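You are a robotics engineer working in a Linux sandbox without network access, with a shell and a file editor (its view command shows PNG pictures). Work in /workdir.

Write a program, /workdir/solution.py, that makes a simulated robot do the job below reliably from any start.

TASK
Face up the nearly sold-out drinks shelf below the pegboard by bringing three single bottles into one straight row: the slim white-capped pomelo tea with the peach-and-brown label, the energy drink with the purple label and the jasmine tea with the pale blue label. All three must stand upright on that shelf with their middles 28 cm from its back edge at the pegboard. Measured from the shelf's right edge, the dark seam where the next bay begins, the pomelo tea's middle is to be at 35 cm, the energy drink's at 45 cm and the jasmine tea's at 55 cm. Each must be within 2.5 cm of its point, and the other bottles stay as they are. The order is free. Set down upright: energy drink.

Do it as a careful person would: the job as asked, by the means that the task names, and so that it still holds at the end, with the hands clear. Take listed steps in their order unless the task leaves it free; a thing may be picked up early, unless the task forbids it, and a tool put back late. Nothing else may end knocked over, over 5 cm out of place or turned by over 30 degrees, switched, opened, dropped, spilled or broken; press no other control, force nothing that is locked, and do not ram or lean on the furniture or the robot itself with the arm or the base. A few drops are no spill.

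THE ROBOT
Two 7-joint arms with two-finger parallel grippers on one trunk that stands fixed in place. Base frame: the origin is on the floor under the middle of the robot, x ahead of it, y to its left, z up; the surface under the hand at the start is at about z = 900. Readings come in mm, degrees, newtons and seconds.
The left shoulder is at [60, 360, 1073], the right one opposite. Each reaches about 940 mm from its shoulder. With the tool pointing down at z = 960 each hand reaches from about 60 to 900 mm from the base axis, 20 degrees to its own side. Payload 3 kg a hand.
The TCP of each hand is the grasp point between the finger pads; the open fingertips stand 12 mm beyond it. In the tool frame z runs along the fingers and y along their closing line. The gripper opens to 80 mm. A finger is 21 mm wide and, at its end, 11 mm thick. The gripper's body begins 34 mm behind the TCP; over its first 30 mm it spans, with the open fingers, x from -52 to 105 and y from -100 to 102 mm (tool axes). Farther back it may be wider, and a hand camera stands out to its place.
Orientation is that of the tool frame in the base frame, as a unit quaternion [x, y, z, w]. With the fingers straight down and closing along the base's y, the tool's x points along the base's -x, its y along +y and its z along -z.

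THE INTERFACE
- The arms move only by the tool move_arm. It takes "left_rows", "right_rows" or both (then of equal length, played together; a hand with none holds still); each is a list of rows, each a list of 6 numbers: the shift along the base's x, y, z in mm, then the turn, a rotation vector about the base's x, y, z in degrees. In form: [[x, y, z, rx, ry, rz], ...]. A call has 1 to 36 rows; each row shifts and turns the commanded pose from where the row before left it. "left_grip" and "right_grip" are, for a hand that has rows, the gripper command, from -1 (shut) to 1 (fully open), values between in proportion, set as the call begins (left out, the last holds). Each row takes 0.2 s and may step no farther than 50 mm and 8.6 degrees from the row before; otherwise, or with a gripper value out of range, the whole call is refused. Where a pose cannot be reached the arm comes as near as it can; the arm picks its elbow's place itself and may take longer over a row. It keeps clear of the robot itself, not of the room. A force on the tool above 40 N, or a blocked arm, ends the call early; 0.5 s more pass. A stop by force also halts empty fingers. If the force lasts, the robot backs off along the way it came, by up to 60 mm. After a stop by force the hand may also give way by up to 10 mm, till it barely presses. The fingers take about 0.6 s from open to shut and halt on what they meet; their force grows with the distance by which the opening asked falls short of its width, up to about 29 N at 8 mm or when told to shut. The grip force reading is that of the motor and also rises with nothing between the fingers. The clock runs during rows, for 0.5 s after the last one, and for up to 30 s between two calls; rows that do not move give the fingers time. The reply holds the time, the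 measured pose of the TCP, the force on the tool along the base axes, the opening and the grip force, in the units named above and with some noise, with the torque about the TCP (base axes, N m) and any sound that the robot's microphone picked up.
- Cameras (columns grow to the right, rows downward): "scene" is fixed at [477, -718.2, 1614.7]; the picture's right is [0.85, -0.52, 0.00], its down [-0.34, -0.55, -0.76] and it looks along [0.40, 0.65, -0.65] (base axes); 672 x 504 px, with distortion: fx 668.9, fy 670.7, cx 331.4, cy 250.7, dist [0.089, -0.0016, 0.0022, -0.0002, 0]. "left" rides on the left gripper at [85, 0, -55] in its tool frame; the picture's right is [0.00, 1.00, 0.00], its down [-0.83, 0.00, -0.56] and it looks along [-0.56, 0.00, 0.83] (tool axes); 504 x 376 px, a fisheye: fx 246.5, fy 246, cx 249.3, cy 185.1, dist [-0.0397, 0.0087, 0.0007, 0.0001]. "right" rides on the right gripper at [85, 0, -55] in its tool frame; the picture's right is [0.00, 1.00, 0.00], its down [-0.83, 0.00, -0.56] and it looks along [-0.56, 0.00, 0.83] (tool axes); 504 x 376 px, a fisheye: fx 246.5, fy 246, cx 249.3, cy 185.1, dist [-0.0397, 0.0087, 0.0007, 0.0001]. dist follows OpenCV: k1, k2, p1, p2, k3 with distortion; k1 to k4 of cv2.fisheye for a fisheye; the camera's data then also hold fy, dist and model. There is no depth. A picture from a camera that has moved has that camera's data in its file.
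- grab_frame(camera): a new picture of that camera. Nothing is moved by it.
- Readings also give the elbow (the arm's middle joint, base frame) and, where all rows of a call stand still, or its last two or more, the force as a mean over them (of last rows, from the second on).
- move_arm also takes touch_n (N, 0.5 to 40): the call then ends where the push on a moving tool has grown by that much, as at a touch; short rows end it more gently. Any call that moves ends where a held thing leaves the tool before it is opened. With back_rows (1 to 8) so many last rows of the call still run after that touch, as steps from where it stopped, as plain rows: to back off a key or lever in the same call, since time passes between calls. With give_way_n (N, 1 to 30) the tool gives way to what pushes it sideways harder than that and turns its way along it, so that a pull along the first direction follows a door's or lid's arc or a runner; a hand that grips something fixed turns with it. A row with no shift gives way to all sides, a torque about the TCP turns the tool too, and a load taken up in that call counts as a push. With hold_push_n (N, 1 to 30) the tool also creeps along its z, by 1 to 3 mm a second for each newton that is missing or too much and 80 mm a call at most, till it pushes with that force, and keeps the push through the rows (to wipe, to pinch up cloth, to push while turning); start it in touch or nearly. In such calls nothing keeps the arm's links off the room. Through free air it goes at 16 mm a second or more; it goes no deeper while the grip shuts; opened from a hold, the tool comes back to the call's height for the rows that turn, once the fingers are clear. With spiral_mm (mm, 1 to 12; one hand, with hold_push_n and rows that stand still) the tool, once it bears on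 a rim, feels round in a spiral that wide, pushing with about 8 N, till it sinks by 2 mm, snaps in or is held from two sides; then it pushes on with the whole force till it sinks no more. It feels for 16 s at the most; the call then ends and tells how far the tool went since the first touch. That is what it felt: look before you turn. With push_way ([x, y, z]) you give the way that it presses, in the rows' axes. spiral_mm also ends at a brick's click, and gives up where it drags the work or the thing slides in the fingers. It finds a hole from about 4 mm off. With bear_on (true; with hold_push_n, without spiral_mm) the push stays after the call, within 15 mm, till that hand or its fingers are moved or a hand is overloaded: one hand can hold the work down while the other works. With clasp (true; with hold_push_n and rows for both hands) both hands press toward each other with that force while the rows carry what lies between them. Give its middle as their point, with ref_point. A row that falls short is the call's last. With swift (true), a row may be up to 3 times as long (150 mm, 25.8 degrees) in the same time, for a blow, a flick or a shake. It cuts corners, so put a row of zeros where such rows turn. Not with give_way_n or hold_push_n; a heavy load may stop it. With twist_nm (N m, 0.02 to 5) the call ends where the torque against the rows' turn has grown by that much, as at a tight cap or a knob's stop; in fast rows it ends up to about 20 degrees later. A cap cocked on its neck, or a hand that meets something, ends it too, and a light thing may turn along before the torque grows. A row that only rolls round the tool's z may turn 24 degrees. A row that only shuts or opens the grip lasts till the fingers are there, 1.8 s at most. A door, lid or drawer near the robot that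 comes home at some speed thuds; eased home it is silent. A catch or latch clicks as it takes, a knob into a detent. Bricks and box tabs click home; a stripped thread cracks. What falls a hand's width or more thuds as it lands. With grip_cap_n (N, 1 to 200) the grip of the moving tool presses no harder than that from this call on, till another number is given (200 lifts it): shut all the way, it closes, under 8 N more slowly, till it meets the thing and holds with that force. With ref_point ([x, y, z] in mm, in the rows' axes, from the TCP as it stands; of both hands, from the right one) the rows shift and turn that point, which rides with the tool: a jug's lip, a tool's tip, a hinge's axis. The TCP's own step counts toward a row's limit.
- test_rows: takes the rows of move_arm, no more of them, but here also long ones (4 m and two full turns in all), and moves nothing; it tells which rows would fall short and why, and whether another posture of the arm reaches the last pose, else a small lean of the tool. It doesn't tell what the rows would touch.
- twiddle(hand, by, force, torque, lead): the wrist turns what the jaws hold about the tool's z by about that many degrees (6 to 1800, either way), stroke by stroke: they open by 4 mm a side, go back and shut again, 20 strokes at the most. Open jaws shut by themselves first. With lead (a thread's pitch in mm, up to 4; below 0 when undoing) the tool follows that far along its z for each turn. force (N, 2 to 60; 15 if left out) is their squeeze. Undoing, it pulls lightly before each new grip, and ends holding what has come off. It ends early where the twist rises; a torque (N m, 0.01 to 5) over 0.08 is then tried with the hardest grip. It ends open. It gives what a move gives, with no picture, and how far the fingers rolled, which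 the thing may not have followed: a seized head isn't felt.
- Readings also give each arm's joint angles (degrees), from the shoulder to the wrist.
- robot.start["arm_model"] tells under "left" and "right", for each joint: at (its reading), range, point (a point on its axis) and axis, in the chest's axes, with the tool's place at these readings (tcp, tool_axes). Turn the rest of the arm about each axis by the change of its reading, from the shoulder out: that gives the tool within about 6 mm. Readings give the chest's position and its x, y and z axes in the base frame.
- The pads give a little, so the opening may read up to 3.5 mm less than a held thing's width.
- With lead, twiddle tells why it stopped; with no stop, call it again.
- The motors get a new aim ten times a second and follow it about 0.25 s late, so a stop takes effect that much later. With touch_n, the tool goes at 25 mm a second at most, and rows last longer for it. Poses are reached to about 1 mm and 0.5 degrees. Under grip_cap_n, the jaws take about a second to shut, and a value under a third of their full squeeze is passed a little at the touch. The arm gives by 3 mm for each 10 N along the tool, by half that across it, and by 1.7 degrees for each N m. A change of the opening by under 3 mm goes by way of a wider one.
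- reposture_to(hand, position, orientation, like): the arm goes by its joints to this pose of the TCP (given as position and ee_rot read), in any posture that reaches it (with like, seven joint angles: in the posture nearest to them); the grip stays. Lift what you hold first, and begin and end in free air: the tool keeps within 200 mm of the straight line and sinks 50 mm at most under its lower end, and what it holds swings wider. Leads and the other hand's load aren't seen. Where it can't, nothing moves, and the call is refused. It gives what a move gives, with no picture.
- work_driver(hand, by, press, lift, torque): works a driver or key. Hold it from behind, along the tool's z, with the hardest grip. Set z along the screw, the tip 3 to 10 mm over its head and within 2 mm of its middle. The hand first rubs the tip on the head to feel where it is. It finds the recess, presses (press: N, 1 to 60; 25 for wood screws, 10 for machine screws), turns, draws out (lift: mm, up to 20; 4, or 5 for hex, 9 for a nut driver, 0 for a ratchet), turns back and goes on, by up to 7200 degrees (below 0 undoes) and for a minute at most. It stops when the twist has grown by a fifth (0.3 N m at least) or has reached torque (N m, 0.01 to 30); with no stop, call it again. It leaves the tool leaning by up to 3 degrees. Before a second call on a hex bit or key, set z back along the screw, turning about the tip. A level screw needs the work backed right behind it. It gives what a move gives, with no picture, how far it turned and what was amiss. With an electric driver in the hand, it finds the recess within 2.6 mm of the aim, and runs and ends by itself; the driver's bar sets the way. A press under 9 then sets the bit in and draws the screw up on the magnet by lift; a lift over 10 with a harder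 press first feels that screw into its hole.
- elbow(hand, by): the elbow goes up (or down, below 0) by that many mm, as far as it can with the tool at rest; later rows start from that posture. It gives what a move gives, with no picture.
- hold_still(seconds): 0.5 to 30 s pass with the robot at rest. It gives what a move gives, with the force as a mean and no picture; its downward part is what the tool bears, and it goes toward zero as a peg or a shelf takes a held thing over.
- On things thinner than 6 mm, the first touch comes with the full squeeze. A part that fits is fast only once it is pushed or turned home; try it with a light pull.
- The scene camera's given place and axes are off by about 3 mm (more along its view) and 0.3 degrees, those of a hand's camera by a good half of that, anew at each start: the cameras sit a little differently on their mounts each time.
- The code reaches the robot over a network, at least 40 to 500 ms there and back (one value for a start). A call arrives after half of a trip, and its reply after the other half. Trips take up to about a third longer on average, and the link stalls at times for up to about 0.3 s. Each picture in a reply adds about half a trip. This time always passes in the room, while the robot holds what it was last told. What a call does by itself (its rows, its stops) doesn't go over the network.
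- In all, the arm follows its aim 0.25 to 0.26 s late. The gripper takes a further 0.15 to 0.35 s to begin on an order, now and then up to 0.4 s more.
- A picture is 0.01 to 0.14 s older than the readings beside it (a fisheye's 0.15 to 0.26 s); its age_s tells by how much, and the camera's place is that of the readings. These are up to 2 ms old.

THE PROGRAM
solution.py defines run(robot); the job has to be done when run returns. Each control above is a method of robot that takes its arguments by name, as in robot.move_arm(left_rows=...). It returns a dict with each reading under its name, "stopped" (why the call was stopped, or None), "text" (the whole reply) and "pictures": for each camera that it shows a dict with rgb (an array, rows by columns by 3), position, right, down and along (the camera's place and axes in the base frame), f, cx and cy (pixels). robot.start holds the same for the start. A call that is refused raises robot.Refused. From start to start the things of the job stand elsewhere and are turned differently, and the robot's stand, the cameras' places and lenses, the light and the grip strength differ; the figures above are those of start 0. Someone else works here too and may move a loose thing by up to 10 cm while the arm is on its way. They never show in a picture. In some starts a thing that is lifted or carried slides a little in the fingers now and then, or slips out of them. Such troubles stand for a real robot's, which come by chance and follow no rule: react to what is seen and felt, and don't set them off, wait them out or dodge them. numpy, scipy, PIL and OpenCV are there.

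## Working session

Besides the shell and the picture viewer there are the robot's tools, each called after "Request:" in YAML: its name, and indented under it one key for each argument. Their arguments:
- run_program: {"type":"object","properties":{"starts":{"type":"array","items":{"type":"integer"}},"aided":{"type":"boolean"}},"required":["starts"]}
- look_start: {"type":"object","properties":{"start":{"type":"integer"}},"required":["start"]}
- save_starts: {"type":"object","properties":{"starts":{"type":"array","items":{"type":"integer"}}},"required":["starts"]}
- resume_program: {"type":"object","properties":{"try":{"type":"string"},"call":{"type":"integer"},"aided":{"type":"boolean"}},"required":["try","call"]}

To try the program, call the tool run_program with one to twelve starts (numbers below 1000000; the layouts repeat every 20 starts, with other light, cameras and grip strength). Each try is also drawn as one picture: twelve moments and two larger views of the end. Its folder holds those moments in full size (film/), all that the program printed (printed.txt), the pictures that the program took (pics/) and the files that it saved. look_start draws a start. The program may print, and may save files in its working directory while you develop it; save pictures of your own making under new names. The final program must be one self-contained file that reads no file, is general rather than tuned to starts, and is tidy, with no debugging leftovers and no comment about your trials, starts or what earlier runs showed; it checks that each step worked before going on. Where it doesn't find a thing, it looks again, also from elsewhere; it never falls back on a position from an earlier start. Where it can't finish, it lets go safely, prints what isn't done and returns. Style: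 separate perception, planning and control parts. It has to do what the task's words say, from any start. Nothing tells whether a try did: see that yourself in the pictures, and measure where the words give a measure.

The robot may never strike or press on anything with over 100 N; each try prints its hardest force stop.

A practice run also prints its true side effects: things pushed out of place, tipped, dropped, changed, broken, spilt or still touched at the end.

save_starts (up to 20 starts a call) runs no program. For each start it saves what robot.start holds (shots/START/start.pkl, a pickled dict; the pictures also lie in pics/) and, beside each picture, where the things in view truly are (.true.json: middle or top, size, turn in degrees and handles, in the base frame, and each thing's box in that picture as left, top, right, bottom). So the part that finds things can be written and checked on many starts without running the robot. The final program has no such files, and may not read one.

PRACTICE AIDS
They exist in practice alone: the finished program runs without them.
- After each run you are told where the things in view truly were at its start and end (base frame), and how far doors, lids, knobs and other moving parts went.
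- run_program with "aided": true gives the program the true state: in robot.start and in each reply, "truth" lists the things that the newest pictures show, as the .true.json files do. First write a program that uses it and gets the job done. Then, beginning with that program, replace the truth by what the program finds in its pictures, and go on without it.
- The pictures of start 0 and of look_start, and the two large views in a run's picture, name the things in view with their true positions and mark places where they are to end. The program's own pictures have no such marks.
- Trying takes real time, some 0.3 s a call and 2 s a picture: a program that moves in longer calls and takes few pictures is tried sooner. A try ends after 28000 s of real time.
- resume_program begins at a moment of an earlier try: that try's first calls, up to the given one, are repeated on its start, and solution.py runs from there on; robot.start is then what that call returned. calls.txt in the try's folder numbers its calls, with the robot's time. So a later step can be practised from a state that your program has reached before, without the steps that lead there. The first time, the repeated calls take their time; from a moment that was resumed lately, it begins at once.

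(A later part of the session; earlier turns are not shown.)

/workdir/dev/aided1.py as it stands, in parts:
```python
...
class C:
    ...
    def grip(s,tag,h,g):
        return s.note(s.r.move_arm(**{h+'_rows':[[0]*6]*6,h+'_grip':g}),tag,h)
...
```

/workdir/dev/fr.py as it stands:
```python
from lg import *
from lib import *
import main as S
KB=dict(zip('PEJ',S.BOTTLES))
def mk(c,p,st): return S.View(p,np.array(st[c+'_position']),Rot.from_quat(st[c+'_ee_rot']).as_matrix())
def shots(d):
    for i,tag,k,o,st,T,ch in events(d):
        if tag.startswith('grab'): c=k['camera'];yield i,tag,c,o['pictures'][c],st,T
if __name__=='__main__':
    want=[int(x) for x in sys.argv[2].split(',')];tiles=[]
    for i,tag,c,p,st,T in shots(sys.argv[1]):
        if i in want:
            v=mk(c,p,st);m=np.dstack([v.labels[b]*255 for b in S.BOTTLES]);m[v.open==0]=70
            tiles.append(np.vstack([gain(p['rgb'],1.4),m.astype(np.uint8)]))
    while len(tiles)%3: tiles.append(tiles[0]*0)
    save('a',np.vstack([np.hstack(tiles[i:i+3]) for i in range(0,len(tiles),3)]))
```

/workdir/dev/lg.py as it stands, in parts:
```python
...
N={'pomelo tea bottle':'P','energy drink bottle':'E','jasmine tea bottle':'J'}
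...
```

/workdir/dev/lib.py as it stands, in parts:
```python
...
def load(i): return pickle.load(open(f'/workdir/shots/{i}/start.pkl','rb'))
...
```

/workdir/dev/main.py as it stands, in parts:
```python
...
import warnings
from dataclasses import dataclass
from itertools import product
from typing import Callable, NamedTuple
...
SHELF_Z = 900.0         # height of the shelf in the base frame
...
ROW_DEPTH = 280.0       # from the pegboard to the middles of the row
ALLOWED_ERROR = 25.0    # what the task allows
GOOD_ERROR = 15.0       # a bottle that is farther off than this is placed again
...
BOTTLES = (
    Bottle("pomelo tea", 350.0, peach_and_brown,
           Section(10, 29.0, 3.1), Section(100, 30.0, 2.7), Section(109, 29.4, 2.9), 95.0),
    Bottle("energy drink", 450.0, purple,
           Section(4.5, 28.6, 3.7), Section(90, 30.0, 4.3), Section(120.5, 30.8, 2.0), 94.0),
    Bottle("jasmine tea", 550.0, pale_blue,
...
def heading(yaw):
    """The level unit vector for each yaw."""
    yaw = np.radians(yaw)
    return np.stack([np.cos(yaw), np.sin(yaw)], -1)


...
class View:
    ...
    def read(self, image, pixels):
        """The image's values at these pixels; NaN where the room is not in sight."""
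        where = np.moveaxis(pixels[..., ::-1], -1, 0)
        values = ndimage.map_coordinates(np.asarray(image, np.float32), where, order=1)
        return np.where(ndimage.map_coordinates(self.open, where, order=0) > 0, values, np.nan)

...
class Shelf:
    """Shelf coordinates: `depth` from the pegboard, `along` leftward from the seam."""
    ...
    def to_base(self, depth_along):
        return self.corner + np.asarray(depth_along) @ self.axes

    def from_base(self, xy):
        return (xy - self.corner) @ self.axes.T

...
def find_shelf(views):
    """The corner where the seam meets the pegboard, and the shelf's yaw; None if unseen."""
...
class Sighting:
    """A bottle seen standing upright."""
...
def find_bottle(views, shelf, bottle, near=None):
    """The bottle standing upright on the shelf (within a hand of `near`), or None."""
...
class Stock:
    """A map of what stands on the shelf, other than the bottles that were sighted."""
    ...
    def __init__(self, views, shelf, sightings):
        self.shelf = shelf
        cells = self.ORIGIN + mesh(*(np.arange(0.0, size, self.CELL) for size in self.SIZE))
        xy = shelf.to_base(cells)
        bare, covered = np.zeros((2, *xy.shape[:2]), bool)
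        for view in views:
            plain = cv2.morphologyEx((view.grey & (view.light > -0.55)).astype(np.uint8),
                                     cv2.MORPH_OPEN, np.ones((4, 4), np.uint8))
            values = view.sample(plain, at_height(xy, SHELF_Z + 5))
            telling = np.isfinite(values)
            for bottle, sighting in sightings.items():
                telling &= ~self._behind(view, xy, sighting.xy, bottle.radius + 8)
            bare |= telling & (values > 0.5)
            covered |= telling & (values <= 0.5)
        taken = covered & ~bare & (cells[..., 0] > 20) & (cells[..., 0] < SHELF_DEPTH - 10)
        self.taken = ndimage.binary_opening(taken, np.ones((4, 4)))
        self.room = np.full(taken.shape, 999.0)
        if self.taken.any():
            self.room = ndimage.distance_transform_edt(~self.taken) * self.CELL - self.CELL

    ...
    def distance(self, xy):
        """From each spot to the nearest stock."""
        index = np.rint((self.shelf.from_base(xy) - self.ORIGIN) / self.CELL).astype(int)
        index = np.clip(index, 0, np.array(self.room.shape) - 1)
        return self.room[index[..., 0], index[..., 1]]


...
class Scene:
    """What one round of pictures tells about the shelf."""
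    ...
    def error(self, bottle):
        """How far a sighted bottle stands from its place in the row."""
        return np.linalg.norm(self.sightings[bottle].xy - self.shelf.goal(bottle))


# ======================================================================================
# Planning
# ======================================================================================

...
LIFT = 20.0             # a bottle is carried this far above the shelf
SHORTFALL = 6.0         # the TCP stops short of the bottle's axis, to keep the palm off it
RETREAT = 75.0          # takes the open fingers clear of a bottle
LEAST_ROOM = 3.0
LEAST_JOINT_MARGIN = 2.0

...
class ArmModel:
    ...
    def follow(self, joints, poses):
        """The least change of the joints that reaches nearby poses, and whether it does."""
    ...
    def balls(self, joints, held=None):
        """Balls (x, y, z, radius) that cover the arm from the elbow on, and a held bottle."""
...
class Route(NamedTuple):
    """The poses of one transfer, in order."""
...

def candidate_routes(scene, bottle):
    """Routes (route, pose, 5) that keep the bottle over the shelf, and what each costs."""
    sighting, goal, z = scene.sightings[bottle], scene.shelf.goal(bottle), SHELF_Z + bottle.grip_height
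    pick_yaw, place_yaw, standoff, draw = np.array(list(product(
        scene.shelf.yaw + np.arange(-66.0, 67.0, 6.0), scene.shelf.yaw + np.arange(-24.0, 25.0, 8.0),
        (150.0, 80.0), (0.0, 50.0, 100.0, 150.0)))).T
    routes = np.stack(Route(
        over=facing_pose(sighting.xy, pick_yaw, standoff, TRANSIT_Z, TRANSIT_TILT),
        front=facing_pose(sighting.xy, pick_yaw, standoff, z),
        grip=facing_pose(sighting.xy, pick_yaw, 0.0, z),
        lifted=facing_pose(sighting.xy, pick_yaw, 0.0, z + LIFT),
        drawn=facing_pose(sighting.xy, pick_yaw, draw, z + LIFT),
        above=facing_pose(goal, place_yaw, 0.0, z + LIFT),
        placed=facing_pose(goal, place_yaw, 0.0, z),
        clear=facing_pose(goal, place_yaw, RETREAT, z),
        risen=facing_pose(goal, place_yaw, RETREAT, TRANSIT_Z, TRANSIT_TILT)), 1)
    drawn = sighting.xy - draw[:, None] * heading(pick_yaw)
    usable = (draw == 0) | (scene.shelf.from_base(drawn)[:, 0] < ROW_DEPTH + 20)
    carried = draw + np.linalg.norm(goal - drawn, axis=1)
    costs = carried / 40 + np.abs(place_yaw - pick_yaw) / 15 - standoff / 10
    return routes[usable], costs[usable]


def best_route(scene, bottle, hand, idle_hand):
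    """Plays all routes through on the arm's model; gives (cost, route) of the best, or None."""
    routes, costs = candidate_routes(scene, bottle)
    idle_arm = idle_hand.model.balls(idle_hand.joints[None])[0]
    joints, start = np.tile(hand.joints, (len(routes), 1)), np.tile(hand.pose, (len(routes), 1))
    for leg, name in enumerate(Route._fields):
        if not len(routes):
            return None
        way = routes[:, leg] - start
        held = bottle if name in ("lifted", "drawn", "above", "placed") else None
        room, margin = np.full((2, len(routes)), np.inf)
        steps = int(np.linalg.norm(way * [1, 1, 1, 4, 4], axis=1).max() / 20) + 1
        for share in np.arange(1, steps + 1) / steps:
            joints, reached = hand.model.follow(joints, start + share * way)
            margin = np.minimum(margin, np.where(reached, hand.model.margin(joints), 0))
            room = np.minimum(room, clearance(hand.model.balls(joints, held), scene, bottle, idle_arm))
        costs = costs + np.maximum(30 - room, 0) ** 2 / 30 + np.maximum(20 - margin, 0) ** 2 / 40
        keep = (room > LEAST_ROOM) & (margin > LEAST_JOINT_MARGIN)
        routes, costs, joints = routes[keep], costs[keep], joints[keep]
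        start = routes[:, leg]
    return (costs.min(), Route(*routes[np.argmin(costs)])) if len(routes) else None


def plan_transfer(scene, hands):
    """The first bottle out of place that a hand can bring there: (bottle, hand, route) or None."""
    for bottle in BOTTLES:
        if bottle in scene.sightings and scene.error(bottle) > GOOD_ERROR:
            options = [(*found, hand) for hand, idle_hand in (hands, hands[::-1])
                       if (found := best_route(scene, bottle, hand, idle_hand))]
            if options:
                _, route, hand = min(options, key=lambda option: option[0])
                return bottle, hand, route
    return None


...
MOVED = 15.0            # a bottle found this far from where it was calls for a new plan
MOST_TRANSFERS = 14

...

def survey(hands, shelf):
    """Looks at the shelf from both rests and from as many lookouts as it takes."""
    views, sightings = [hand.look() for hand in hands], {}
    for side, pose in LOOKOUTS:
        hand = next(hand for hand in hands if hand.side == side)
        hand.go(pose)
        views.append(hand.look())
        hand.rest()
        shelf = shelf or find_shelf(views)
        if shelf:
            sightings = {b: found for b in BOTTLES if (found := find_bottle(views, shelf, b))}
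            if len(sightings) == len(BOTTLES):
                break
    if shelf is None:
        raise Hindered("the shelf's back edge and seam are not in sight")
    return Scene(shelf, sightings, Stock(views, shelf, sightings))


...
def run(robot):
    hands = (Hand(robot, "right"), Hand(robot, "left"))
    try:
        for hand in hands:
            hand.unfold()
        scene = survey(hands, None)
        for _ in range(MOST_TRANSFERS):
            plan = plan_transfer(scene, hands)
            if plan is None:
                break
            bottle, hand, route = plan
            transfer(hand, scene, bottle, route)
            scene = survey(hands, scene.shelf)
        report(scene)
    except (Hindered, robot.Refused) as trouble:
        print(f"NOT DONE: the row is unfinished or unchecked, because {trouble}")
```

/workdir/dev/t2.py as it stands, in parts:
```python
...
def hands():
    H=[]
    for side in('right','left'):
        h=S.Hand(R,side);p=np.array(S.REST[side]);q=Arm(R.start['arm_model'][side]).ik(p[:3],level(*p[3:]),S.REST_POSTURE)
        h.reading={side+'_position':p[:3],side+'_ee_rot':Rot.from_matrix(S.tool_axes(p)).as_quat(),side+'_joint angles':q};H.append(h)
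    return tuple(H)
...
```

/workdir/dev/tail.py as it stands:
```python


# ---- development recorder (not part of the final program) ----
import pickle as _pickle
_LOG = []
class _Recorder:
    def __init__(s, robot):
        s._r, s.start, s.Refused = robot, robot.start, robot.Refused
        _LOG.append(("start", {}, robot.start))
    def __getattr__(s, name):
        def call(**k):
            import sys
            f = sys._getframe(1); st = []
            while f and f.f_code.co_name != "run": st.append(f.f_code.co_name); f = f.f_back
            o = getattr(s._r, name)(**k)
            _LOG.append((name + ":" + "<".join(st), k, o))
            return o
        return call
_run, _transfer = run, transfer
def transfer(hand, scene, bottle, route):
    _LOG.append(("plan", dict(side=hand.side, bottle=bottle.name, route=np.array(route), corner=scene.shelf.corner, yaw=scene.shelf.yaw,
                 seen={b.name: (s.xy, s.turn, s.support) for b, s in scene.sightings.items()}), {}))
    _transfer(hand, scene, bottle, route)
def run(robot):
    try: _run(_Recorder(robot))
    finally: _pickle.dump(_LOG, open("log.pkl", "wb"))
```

```bash
cd /workdir/dev; python3 lg.py ../runs/007_start19 | cut -c1-190; python3 lg.py ../runs/007_start19 25 34 | cut -c1-190;python3 lg.py ../runs/007_start19 48 56 | cut -c1-190; cat > mv.py <<'E'
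from lg import *
import glob,collections
for d in sorted(sum([glob.glob(a) for a in sys.argv[1:]],[])):
    L=pickle.load(open(d+'/log.pkl','rb'));last={};out=[];seen=collections.defaultdict(list)
    top=[t for t in L[0][2]['truth'] if t['name']=='drinks counter'][0]['top'];off=np.array([top[0]-568,top[1]+60,0])
    for i,(tag,k,o) in enumerate(L):
        for t in o.get('truth') or []:
            if 'centre' not in t: continue
            c=np.array(t['centre'])
            if t['name'] in N:
                if t['name'] in last and np.linalg.norm(c-last[t['name']])>6 and not('carry' in tag or 'let_go' in tag): out.append(f"{i} {tag[:30]} {N[t['name']]} {last[t['name']]}->{c}")
                last[t['name']]=c
            elif t['name'] not in('bottle cap','dust cup'): seen[t['name']].append(tuple((c-off).round()))
    print(d[-11:],out)
    for n,v in seen.items():
        for p in set(v):
            G=globals().setdefault('G',collections.defaultdict(list))
            if all(np.linalg.norm(np.array(p)-q)>4 for q in G[n]): G[n].append(np.array(p))
print({n:len(v) for n,v in G.items()})
E
python3 mv.py '../runs/00[67]_*'
```

```text
16 PLAN pomelo tea right pick [ 883. -295.  995.  -24.    0.] so 150 draw 0 place [-24.] {'p': (array([ 888., -298.]), 1, 0.94), 'e': (array([874., -20.]), 1, 0.87), 'j': (array([832., 244.]
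28 go<carry 74.2 r [ 870. -292. 1016.] F[-0.5, -0.5, 0.0] g68.5 q[   4.   38.    8.   92. -136.   53.  -36.] stopped in row 2 (  P[ 874. -291.  987.  -87.    0.]
39 PLAN pomelo tea right pick [ 870. -287.  995.  -24.    0.] so 150 draw 0 place [-24.] {'p': (array([ 875., -290.]), 1, 0.93), 'e': (array([875., -20.]), 0, 0.89), 'j': (array([832., 244.]
51 go<carry 138.2 r [ 849. -283. 1016.] F[-0.1, -0.1, -0.4] g65.2 q[   3.   36.   10.   97. -136.   55.  -36.] stopped in row 3 (  P[ 853. -285.  987.  -87.    0.]
62 PLAN pomelo tea right pick [ 849. -281.  995.  -24.    0.] so 150 draw 0 place [-24.] {'p': (array([ 854., -283.]), 2, 0.93), 'e': (array([875., -20.]), 0, 0.9), 'j': (array([832., 244.])
90 PLAN energy drink right pick [869. -19. 994. -12.   0.] so 150 draw 0 place [-24.] {'p': (array([ 721., -255.]), 14, 0.92), 'e': (array([875., -20.]), 0, 0.89), 'j': (array([833., 244.]),
118 PLAN jasmine tea left pick [ 827.  242. 1002.   24.    0.] so 150 draw 0 place [-8.] {'p': (array([ 721., -255.]), 7, 0.8), 'e': (array([ 717., -163.]), 4, 0.86), 'j': (array([833., 244.
16 PLAN pomelo tea right pick [ 883. -295.  995.  -24.    0.] so 150 draw 0 place [-24.] {'p': (array([ 888., -298.]), 1, 0.94), 'e': (array([874., -20.]), 1, 0.87), 'j': (array([832., 244.]
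25 move_arm:set_fingers<carry 69.0 r [ 882. -295.  996.] F[-0.23, -0.38, 0.16] g63.8 q[   4.   42.    6.   88. -137.   52.  -35.]  
26 go<carry 71.4 r [ 883. -295. 1014.] F[0.02, 0.1, -4.68] g63.8 q[   4.   41.    6.   88. -136.   50.  -37.]   P[ 888. -298. 1006.  -86.    1.]
27 hold_still:weigh<carry 72.6 r [ 883. -295. 1014.] F[-0.1, 0.05, -4.72] g63.8 q[   4.   41.    6.   88. -136.   50.  -37.]  
28 go<carry 74.2 r [ 870. -292. 1016.] F[-0.5, -0.5, 0.0] g68.5 q[   4.   38.    8.   92. -136.   53.  -36.] stopped in row 2 (  P[ 874. -291.  987.  -87.    0.]
29 hold_still:weigh<let_go 75.4 r [ 870. -291. 1016.] F[0.22, 0.75, 3.08] g64.2 q[   4.   39.    8.   92. -136.   53.  -37.]  
30 move_arm:set_fingers<let_go 77.5 r [ 870. -292. 1015.] F[0.06, 0.3, 0.5] g79.9 q[   4.   39.    8.   92. -136.   53.  -36.]  
31 let_go 80.4 r [ 801. -261. 1015.] F[0.0, 0.36, 0.07] g79.9 q[   7.   29.    9.  108. -134.   60.  -33.]  
32 go<rest 83.1 r [ 800. -261. 1180.] F[0.42, 0.29, -0.2] g79.9 q[   2.   15.   10.  101. -102.   36.  -67.]  
33 go<rest 87.2 r [ 500. -341. 1216.] F[-0.1, -0.25, 0.23] g79.9 q[  0. -43.   2. 155. -88.  21. -82.]  
34 grab_frame:look<survey 87.2 
39 PLAN pomelo tea right pick [ 870. -287.  995.  -24.    0.] so 150 draw 0 place [-24.] {'p': (array([ 875., -290.]), 1, 0.93), 'e': (array([875., -20.]), 0, 0.89), 'j': (array([832., 244.]
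62 PLAN pomelo tea right pick [ 849. -281.  995.  -24.    0.] so 150 draw 0 place [-24.] {'p': (array([ 854., -283.]), 2, 0.93), 'e': (array([875., -20.]), 0, 0.9), 'j': (array([832., 244.])
90 PLAN energy drink right pick [869. -19. 994. -12.   0.] so 150 draw 0 place [-24.] {'p': (array([ 721., -255.]), 14, 0.92), 'e': (array([875., -20.]), 0, 0.89), 'j': (array([833., 244.]),
118 PLAN jasmine tea left pick [ 827.  242. 1002.   24.    0.] so 150 draw 0 place [-8.] {'p': (array([ 721., -255.]), 7, 0.8), 'e': (array([ 717., -163.]), 4, 0.86), 'j': (array([833., 244.
16 PLAN pomelo tea right pick [ 883. -295.  995.  -24.    0.] so 150 draw 0 place [-24.] {'p': (array([ 888., -298.]), 1, 0.94), 'e': (array([874., -20.]), 1, 0.87), 'j': (array([832., 244.]
39 PLAN pomelo tea right pick [ 870. -287.  995.  -24.    0.] so 150 draw 0 place [-24.] {'p': (array([ 875., -290.]), 1, 0.93), 'e': (array([875., -20.]), 0, 0.89), 'j': (array([832., 244.]
48 move_arm:set_fingers<carry 132.6 r [ 869. -288.  994.] F[-0.13, -0.42, -0.04] g63.6 q[   2.   41.   10.   92. -138.   55.  -35.]  
49 go<carry 135.2 r [ 869. -286. 1015.] F[0.14, 0.04, -4.56] g63.9 q[   2.   39.   11.   92. -136.   54.  -38.]   P[ 873. -288.  996.  -87.    0.]
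50 hold_still:weigh<carry 136.3 r [ 869. -286. 1015.] F[-0.17, 0.08, -4.85] g63.9 q[   2.   39.   11.   92. -136.   54.  -38.]  
51 go<carry 138.2 r [ 849. -283. 1016.] F[-0.1, -0.1, -0.4] g65.2 q[   3.   36.   10.   97. -136.   55.  -36.] stopped in row 3 (  P[ 853. -285.  987.  -87.    0.]
52 hold_still:weigh<let_go 139.4 r [ 849. -283. 1016.] F[0.12, 0.17, 0.18] g63.5 q[   3.   36.   10.   97. -136.   55.  -36.]  
53 move_arm:set_fingers<let_go 141.7 r [ 849. -283. 1016.] F[-0.08, -0.08, -0.05] g80.1 q[   3.   36.   10.   97. -136.   55.  -36.]  
54 let_go 144.7 r [ 781. -253. 1015.] F[0.0, -0.27, -0.15] g80.1 q[   6.   27.   12.  112. -134.   62.  -33.]  
55 go<rest 147.4 r [ 781. -253. 1180.] F[-0.16, 0.22, 0.04] g80.1 q[   1.   12.   12.  105. -103.   37.  -66.]  
56 go<rest 151.3 r [ 500. -340. 1216.] F[0.1, 0.17, 0.33] g80.1 q[ -2. -44.   3. 155. -86.  20. -84.]  
62 PLAN pomelo tea right pick [ 849. -281.  995.  -24.    0.] so 150 draw 0 place [-24.] {'p': (array([ 854., -283.]), 2, 0.93), 'e': (array([875., -20.]), 0, 0.9), 'j': (array([832., 244.])
90 PLAN energy drink right pick [869. -19. 994. -12.   0.] so 150 draw 0 place [-24.] {'p': (array([ 721., -255.]), 14, 0.92), 'e': (array([875., -20.]), 0, 0.89), 'j': (array([833., 244.]),
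118 PLAN jasmine tea left pick [ 827.  242. 1002.   24.    0.] so 150 draw 0 place [-8.] {'p': (array([ 721., -255.]), 7, 0.8), 'e': (array([ 717., -163.]), 4, 0.86), 'j': (array([833., 244.
/006_start3 []
/006_start5 []
/006_start7 []
/006_start8 []
007_start11 []
007_start12 []
007_start13 []
007_start15 []
007_start16 []
007_start18 []
007_start19 []
{'price ticket': 4, 'mint water bottle': 6, 'clear ticket flap': 1, 'green tea bottle': 6, 'five-yuan green tea ticket': 1, 'green power key': 1}
```

```bash
cd /workdir/dev; python3 - <<'E'
s=open('main.py').read()
a=s.index("def best_route");b=s.index("def plan_transfer")
s=s[:a]+'''def play_leg(model, joints, start, end, held, room_for):
    """Follows straight moves on the model; gives the last joints, the least room and joint margin."""
    room, margin = np.full((2, len(joints)), np.inf)
    steps = int(np.linalg.norm((end - start) * [1, 1, 1, 4, 4], axis=1).max() / 20) + 1
    for share in np.arange(1, steps + 1) / steps:
        joints, reached = model.follow(joints, start + share * (end - start))
        margin = np.minimum(margin, np.where(reached, model.margin(joints), 0))
        room = np.minimum(room, room_for(model.balls(joints, held)))
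    return joints, room, margin


def best_route(scene, bottle, hand, idle_hand):
    """The cheapest route that the hand can take, as (cost, route), or None."""
    routes, costs = candidate_routes(scene, bottle)
    idle_arm = idle_hand.model.balls(idle_hand.joints[None])[0]
    room_for = partial(clearance, scene=scene, bottle=bottle, idle_arm=idle_arm)
    joints, start = np.tile(hand.joints, (len(routes), 1)), np.tile(hand.pose, (len(routes), 1))
    for leg, name in enumerate(Route._fields):
        held = bottle if name in ("lifted", "drawn", "above", "placed") else None
        # Routes that have been alike so far are played only once.
        _, one, alike = np.unique(routes[:, :leg + 1], axis=0, return_index=True, return_inverse=True)
        played = play_leg(hand.model, joints[one], start[one], routes[one, leg], held, room_for)
        joints, room, margin = (values[alike.ravel()] for values in played)
        costs = costs + np.maximum(30 - room, 0) ** 2 / 30 + np.maximum(20 - margin, 0) ** 2 / 40
        keep = (room > LEAST_ROOM) & (margin > LEAST_JOINT_MARGIN)
        if not keep.any():
            return None
        routes, costs, joints, start = routes[keep], costs[keep], joints[keep], routes[keep, leg]
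    return costs.min(), Route(*routes[np.argmin(costs)])


'''+s[b:]
s=s.replace("from itertools import product","from functools import partial\nfrom itertools import product")
open('main.py','w').write(s)
E
cat > dl.py <<'E'
import os;os.environ['OMP_NUM_THREADS']='1';os.environ['OPENBLAS_NUM_THREADS']='1'
from fr import *
import glob,time,t2,multiprocessing as mp
def scene(d):
    V=[]
    for i,tag,c,p,st,T in shots(d):
        if 'survey' not in tag: break
        V.append(mk(c,p,st))
    sh=S.find_shelf(V);sg={b:S.find_bottle(V,sh,b) for b in S.BOTTLES};return S.Scene(sh,sg,S.Stock(V,sh,sg))
SC=[scene(d) for d in sorted(glob.glob('../runs/00[67]_*'))];H=t2.hands()
def one(seed):
    rs=np.random.RandomState(seed);sc=SC[rs.randint(len(SC))];sc=S.Scene(sc.shelf,dict(sc.sightings),sc.stock)
    k=rs.randint(3);b=S.BOTTLES[k];when=k if rs.rand()<.7 else rs.randint(3);log=[];t0=time.time()
    for n in range(8):
        if n==when:
            for _ in range(999):
                xy=sc.sightings[b].xy+S.heading(rs.uniform(0,360))*rs.uniform(40,100);dp=sc.shelf.from_base(xy)[0]
                if 45<dp<315 and sc.stock.distance(xy)>b.radius+20 and all(np.linalg.norm(xy-s.xy)>85 for o,s in sc.sightings.items() if o is not b): break
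            sc.sightings[b]=S.Sighting(xy,0,1,1);where=(sc.shelf.from_base(xy),float(sc.stock.distance(xy)-b.radius))
        pl=S.plan_transfer(sc,H)
        if not pl: break
        o,h,r=pl;log.append(o.name[0]+h.side[0]+'%.0f'%r.grip[3])
        sc.sightings[o]=S.Sighting(r.placed[:2]+S.SHORTFALL*S.heading(r.placed[3]),0,1,1)
    ok=all(sc.error(o)<20 for o in S.BOTTLES)
    return ok,f"{seed} {b.name[0]} when{when} corner{sc.shelf.corner} at{where[0]} gap{where[1]:.0f} {log} {time.time()-t0:.0f}s"
if __name__=='__main__':
    seeds=range(int(sys.argv[1])) if ',' not in sys.argv[1] else [int(x) for x in sys.argv[1].split(',') if x]
    R=mp.Pool(2).map(one,seeds,1);print(sum(r[0] for r in R),'of',len(R))
    for ok,t in R:
        if not ok or len(R)<30: print(ok,t)
E
time python3 dl.py 120
```

```text
117 of 120
False 15 e when1 corner[1004. -606.] at[ 67.8 611.7] gap300 ['pr-24', 'jl42'] 5s
False 115 p when2 corner[ 941.3 -611.9] at[298.  282.9] gap75 ['pr-25', 'er-13', 'jl23'] 8s
False 116 p when2 corner[ 940.  -613.9] at[240.6 357.8] gap122 ['pr-25', 'er-13', 'jl17'] 7s
real	6m35.955s
user	12m10.355s
sys	0m0.994s
```

```bash
cd /workdir/dev; cat > dl2.py <<'E'
from dl import *
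np.set_printoptions(precision=0)
def why(sc,b):
    for hand,idle in(H,H[::-1]):
        routes,costs=S.candidate_routes(sc,b);ia=idle.model.balls(idle.joints[None])[0]
        rf=S.partial(S.clearance,scene=sc,bottle=b,idle_arm=ia)
        j,st=np.tile(hand.joints,(len(routes),1)),np.tile(hand.pose,(len(routes),1))
        for leg,name in enumerate(S.Route._fields):
            held=b if name in("lifted","drawn","above","placed") else None
            _,one,al=np.unique(routes[:,:leg+1],axis=0,return_index=True,return_inverse=True)
            j,room,mg=(v[al.ravel()] for v in S.play_leg(hand.model,j[one],st[one],routes[one,leg],held,rf))
            keep=(room>3)&(mg>2)
            if not keep.any():
                print(hand.side,'dies at',name,sorted({(round(routes[i,leg,3]),round(room[i]),round(mg[i])) for i in range(len(room)) if room[i]>-8 or mg[i]>2})[:40]);break
            routes,j,st=routes[keep],j[keep],routes[keep,leg]
        else: print(hand.side,'ok')
def mkscene(corner,pos):
    sc=min(SC,key=lambda s:np.linalg.norm(s.shelf.corner-corner));sg=dict(sc.sightings)
    for b,p in zip(S.BOTTLES,pos):
        if p: sg[b]=S.Sighting(sc.shelf.to_base(p),0,1,1)
    return S.Scene(sc.shelf,sg,sc.stock)
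why(mkscene([941,-612],[(298,283),(280,450),None]),S.BOTTLES[0])
why(mkscene([940,-614],[(240,358),(280,450),None]),S.BOTTLES[0])
why(mkscene([1004,-606],[(280,350),(68,612),None]),S.BOTTLES[1])
E
python3 dl2.py
```

```text
right dies at above [(-25, -26, 12), (-25, -26, 20), (-25, -26, 28), (-25, -26, 33), (-25, -26, 34), (-17, -15, 11), (-17, -15, 19), (-17, -15, 20), (-17, -15, 23), (-17, -15, 24), (-9, -11, 12), (-9, -9, 12), (-9, -8, 10), (-9, -8, 11), (-9, -8, 12), (-9, -8, 13), (-1, -3, 0), (-1, 1, 0), (-1, 5, 0), (-1, 5, 1), (7, 2, -12), (7, 8, -12), (7, 12, -12), (15, 6, -25), (15, 12, -25), (15, 14, -25), (23, 8, -38), (23, 14, -38), (23, 18, -38), (23, 18, -37)]
left dies at over [(-67, -4, -95), (-67, 34, -84), (-61, 17, -73), (-55, -24, 12), (-55, 3, -34), (-49, -39, 20), (-49, -12, 8), (-43, -48, 20), (-43, -24, 20), (-37, -48, 20), (-37, -28, 20), (-31, -52, 20), (-31, -30, 20), (-25, -63, 20), (-25, -44, 20), (-19, -68, 20), (-19, -50, 20), (-13, -68, 20), (-13, -56, 20), (-7, -80, 20), (-7, -67, 20), (-1, -83, 20), (-1, -80, 20), (5, -97, 20), (5, -83, 20), (11, -91, 20)]
right dies at grip [(-67, -50, 55), (-61, -50, 60), (-55, -50, 59), (-49, -48, 55), (-43, -38, 48), (-37, -35, 42), (-31, -35, 36), (-25, -34, 31), (-19, -30, 24), (-13, -30, 17), (-7, -30, 9)]
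left dies at front [(-43, 15, -17), (-37, 20, -6)]
right dies at grip [(-12, -6, 0), (-6, -6, 0), (0, 9, 0), (6, 6, 0), (6, 21, 0), (12, 3, 0)]
left dies at grip [(-6, 16, 0), (0, 8, 0), (6, -7, 0), (6, -6, 0)]
```

```bash
cd /workdir/dev; python3 - <<'E'
s=open('main.py').read()
def rep(a,b):
    global s
    assert s.count(a)==1,a
    s=s.replace(a,b)
rep("from dataclasses import dataclass\n","from dataclasses import dataclass, replace\n")
rep("SHORTFALL = 6.0 ","SHORTFALL = 7.0 ")
rep("MOST_TRANSFERS = 14","MOST_TRANSFERS = 20")
rep('''        return np.linalg.norm(self.sightings[bottle].xy - self.shelf.goal(bottle))
''','''        return np.linalg.norm(self.sightings[bottle].xy - self.shelf.goal(bottle))

    @property
    def out_of_place(self):
        return [b for b in BOTTLES if b in self.sightings and self.error(b) > GOOD_ERROR]
''')
rep("def candidate_routes(scene, bottle):","def candidate_routes(scene, bottle, goal):")
rep("    sighting, goal, z = scene.sightings[bottle], scene.shelf.goal(bottle), SHELF_Z + bottle.grip_height\n","    pick, z = scene.sightings[bottle].xy, SHELF_Z + bottle.grip_height\n")
a=s.index("def candidate_routes");b=s.index("def play_leg")
s=s[:a]+s[a:b].replace("sighting.xy","pick").replace("scene.shelf.yaw + np.arange(-24.0, 25.0, 8.0)","scene.shelf.yaw + np.arange(-24.0, 25.0, 8.0)")+s[b:]
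rep("def best_route(scene, bottle, hand, idle_hand):","def best_route(scene, bottle, goal, hand, idle_hand):")
rep("candidate_routes(scene, bottle)\n","candidate_routes(scene, bottle, goal)\n")
a=s.index("def plan_transfer");b=s.index("# ====",a)
s=s[:a]+'''def best_transfer(scene, bottle, goal, hands):
    """The best way to bring a bottle to a spot, as (bottle, hand, route), or None."""
    options = [(*found, hand) for hand, idle_hand in (hands, hands[::-1])
               if (found := best_route(scene, bottle, goal, hand, idle_hand))]
    if not options:
        return None
    _, route, hand = min(options, key=lambda option: option[0])
    return bottle, hand, route


def make_room(scene, bottle, hands):
    """If only bottles that come later in the row block this one, a transfer that sets one aside."""
    goal, later = scene.shelf.goal(bottle), BOTTLES[BOTTLES.index(bottle) + 1:]
    alone = replace(scene, sightings={b: s for b, s in scene.sightings.items() if b not in later})
    if not best_transfer(alone, bottle, goal, hands):
        return None
    for other, along in zip(reversed(later), SIDINGS):
        if other in scene.sightings:
            xy, siding = scene.sightings[other].xy, scene.shelf.to_base([ROW_DEPTH, along])
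            near = np.linalg.norm([goal - xy, scene.sightings[bottle].xy - xy], axis=1).min() < 240
            if near and np.linalg.norm(xy - siding) > ALLOWED_ERROR:
                if plan := best_transfer(scene, other, siding, hands):
                    return plan
    return None


def plan_transfer(scene, hands):
    """The next transfer toward the finished row, or None if none is needed or possible."""
    for bottle in scene.out_of_place:
        plan = best_transfer(scene, bottle, scene.shelf.goal(bottle), hands)
        if plan := plan or make_room(scene, bottle, hands):
            return plan
    return None


'''+s[b:]
rep("LEAST_ROOM = 3.0\n","SIDINGS = (830.0, 660.0)    # from the seam to spots in line with the row where a bottle can wait\nLEAST_ROOM = 3.0\n")
rep('''def survey(hands, shelf):
    """Looks at the shelf from both rests and from as many lookouts as it takes."""''','''def survey(hands, shelf=None, thorough=False):
    """Looks from both rests, and from lookouts till all is found (from each one if thorough)."""''')
rep("if len(sightings) == len(BOTTLES):","if len(sightings) == len(BOTTLES) and not thorough:")
rep("scene = survey(hands, None)","scene = survey(hands)")
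rep('''            if plan is None:
                break
''','''            if plan is None and scene.out_of_place:
                scene = survey(hands, scene.shelf, thorough=True)
                plan = plan_transfer(scene, hands)
            if plan is None:
                break
''')
open('main.py','w').write(s)
E
python3 dl.py 15,115,116,3,4
cat > tail2.py <<'E'

_plan, _state = plan_transfer, {"n": 0}
def plan_transfer(scene, hands):
    if not scene.out_of_place and _state["n"] == 0:
        _state["n"] = 1
        scene2 = survey(hands, scene.shelf, thorough=True)
        print("thorough", [round(float(scene2.error(b))) for b in scene2.sightings])
    if _state["n"] == 0 and not _state.get("wrong"):
        _state["wrong"] = _state.get("wrong", 0)
    return _plan(scene, hands)
_goal = Shelf.goal
def _fake(self, bottle):
    if _state["n"] == 0 and bottle is BOTTLES[0]: return self.to_base([245.0, 335.0])
    return _goal(self, bottle)
Shelf.goal = _fake
E
cat main.py tail.py tail2.py > ../solution.py
```

```text
5 of 5
True 15 e when1 corner[1004. -606.] at[ 67.8 611.7] gap300 ['pr-24', 'el0', 'jl42'] 5s
True 115 p when2 corner[ 941.3 -611.9] at[298.  282.9] gap75 ['pr-25', 'er-13', 'er-7', 'pr-31', 'er5', 'jl17'] 12s
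True 116 p when2 corner[ 940.  -613.9] at[240.6 357.8] gap122 ['pr-25', 'er-13', 'er-13', 'pr-25', 'er-1', 'jl17'] 12s
True 3 p when0 corner[1003.3 -605. ] at[ 58. 359.] gap128 ['pr-24', 'er-12', 'jl24'] 6s
True 4 j when2 corner[1003.3 -605. ] at[ 81.9 835.6] gap78 ['pr-24', 'er-12', 'jl18'] 6s
```

Request:
run_program:
  starts: [0,4]
  aided: true

```text
start 0: the program ran to its end; ended at 630 s after 249 calls; force stops 0; side effects: none; picture: runs/008_start0/film.png
truly, at the start (base frame, mm): pomelo tea bottle middle [837.0, -349.0, 987.0], turned -86.0 degrees; drinks counter top [568.0, -60.0, 900.0], turned -90.0 degrees; energy drink bottle middle [825.0, -71.0, 989.0], turned -85.0 degrees; jasmine tea bottle middle [810.0, 155.0, 999.0], turned 85.0 degrees; bottle cap middle [810.0, 155.0, 1093.0], turned 85.0 degrees; bottle cap middle [745.0, 325.0, 1096.0], turned -80.0 degrees; bottle cap middle [824.0, 328.0, 1096.0], turned -110.0 degrees; mint water bottle middle [745.0, 325.0, 1001.0], turned -80.0 degrees; bottle cap middle [740.0, 412.0, 1096.0], turned -95.0 degrees; bottle cap middle [825.0, -71.0, 1073.0], turned -85.0 degrees; mint water bottle middle [824.0, 328.0, 1001.0], turned -110.0 degrees; dust cup middle [825.0, -71.0, 1056.0], turned -85.0 degrees; bottle cap middle [744.0, -503.0, 1090.0], turned -93.0 degrees; price ticket middle [570.0, 210.0, 875.0], turned -90.0 degrees; bottle cap middle [904.0, 332.0, 1096.0], turned -60.0 degrees; bottle cap middle [820.0, 415.0, 1096.0], turned -75.0 degrees
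truly, at the end (base frame, mm): pomelo tea bottle middle [670.0, -309.0, 987.0], turned -85.0 degrees; drinks counter top [568.0, -60.0, 900.0], turned -90.0 degrees; energy drink bottle middle [670.0, -208.0, 989.0], turned -99.0 degrees; jasmine tea bottle middle [668.0, -106.0, 999.0], turned 40.0 degrees; bottle cap middle [670.0, -309.0, 1070.0], turned -85.0 degrees; green power key middle [645.0, 496.0, 1220.0], slid to -0.0 (shut 0.0, open 4.0); bottle cap middle [670.0, -208.0, 1073.0], turned -99.0 degrees; dust cup middle [670.0, -208.0, 1056.0], turned -99.0 degrees; bottle cap middle [745.0, 325.0, 1096.0], turned -80.0 degrees; bottle cap middle [740.0, 412.0, 1096.0], turned -95.0 degrees; bottle cap middle [668.0, -106.0, 1093.0], turned 40.0 degrees; bottle cap middle [744.0, -503.0, 1090.0], turned -93.0 degrees; mint water bottle middle [745.0, 325.0, 1001.0], turned -80.0 degrees; bottle cap middle [824.0, 328.0, 1096.0], turned -110.0 degrees; mint water bottle middle [740.0, 412.0, 1001.0], turned -95.0 degrees; price ticket middle [570.0, -338.0, 875.0], turned -90.0 degrees
truly, parts that move: green power key slides from 0 (shut) to 4 (open) mm: -0 at the start, -0 to -0 on the way, -0 at the end; clear ticket flap turns from 0 (shut) to 105 (open) degrees: -0 at the start, -0 to -0 on the way, -0 at the end
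thorough [39, 3, 2]
done: the pomelo tea stands 2 mm from its point
done: the energy drink stands 4 mm from its point
done: the jasmine tea stands 4 mm from its point

start 4: the program ran to its end; ended at 634 s after 249 calls; force stops 0; side effects: none; picture: runs/008_start4/film.png
truly, at the start (base frame, mm): pomelo tea bottle middle [887.0, -249.0, 987.0], turned -86.0 degrees; drinks counter top [618.0, 40.0, 900.0], turned -90.0 degrees; energy drink bottle middle [875.0, 29.0, 989.0], turned -85.0 degrees; jasmine tea bottle middle [869.0, 290.0, 999.0], turned 142.0 degrees; bottle cap middle [869.0, 290.0, 1093.0], turned 142.0 degrees; bottle cap middle [795.0, 425.0, 1096.0], turned -80.0 degrees; mint water bottle middle [795.0, 425.0, 1001.0], turned -80.0 degrees; bottle cap middle [874.0, 428.0, 1096.0], turned -110.0 degrees; price ticket middle [620.0, 310.0, 875.0], turned -90.0 degrees; bottle cap middle [790.0, 512.0, 1096.0], turned -95.0 degrees; bottle cap middle [875.0, 29.0, 1073.0], turned -85.0 degrees; dust cup middle [875.0, 29.0, 1056.0], turned -85.0 degrees; clear ticket flap middle [583.0, 45.0, 897.0], turned to -0.0 degrees (shut 0.0, open 105.0); mint water bottle middle [874.0, 428.0, 1001.0], turned -110.0 degrees; mint water bottle middle [790.0, 512.0, 1001.0], turned -95.0 degrees; bottle cap middle [870.0, 515.0, 1096.0], turned -75.0 degrees
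truly, at the end (base frame, mm): pomelo tea bottle middle [717.0, -208.0, 987.0], turned -86.0 degrees; drinks counter top [618.0, 40.0, 900.0], turned -90.0 degrees; energy drink bottle middle [721.0, -109.0, 989.0], turned -115.0 degrees; jasmine tea bottle middle [717.0, -5.0, 999.0], turned 100.0 degrees; bottle cap middle [717.0, -208.0, 1070.0], turned -86.0 degrees; bottle cap middle [794.0, -403.0, 1090.0], turned -93.0 degrees; bottle cap middle [795.0, 425.0, 1096.0], turned -80.0 degrees; green power key middle [695.0, 596.0, 1220.0], slid to -0.0 (shut 0.0, open 4.0); bottle cap middle [721.0, -109.0, 1073.0], turned -115.0 degrees; dust cup middle [721.0, -109.0, 1056.0], turned -115.0 degrees; bottle cap middle [792.0, -502.0, 1090.0], turned -92.0 degrees; price ticket middle [620.0, 310.0, 875.0], turned -90.0 degrees; bottle cap middle [790.0, 512.0, 1096.0], turned -95.0 degrees; price ticket middle [620.0, -238.0, 875.0], turned -90.0 degrees; five-yuan green tea ticket middle [620.0, -450.0, 875.0], turned -90.0 degrees; green tea bottle middle [794.0, -403.0, 997.0], turned -93.0 degrees
truly, parts that move: clear ticket flap turns from 0 (shut) to 105 (open) degrees: -0 at the start, -0 to -0 on the way, -0 at the end; green power key slides from 0 (shut) to 4 (open) mm: -0 at the start, -0 to -0 on the way, -0 at the end
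thorough [38, 1, 4]
done: the pomelo tea stands 1 mm from its point
done: the energy drink stands 3 mm from its point
done: the jasmine tea stands 3 mm from its point
```

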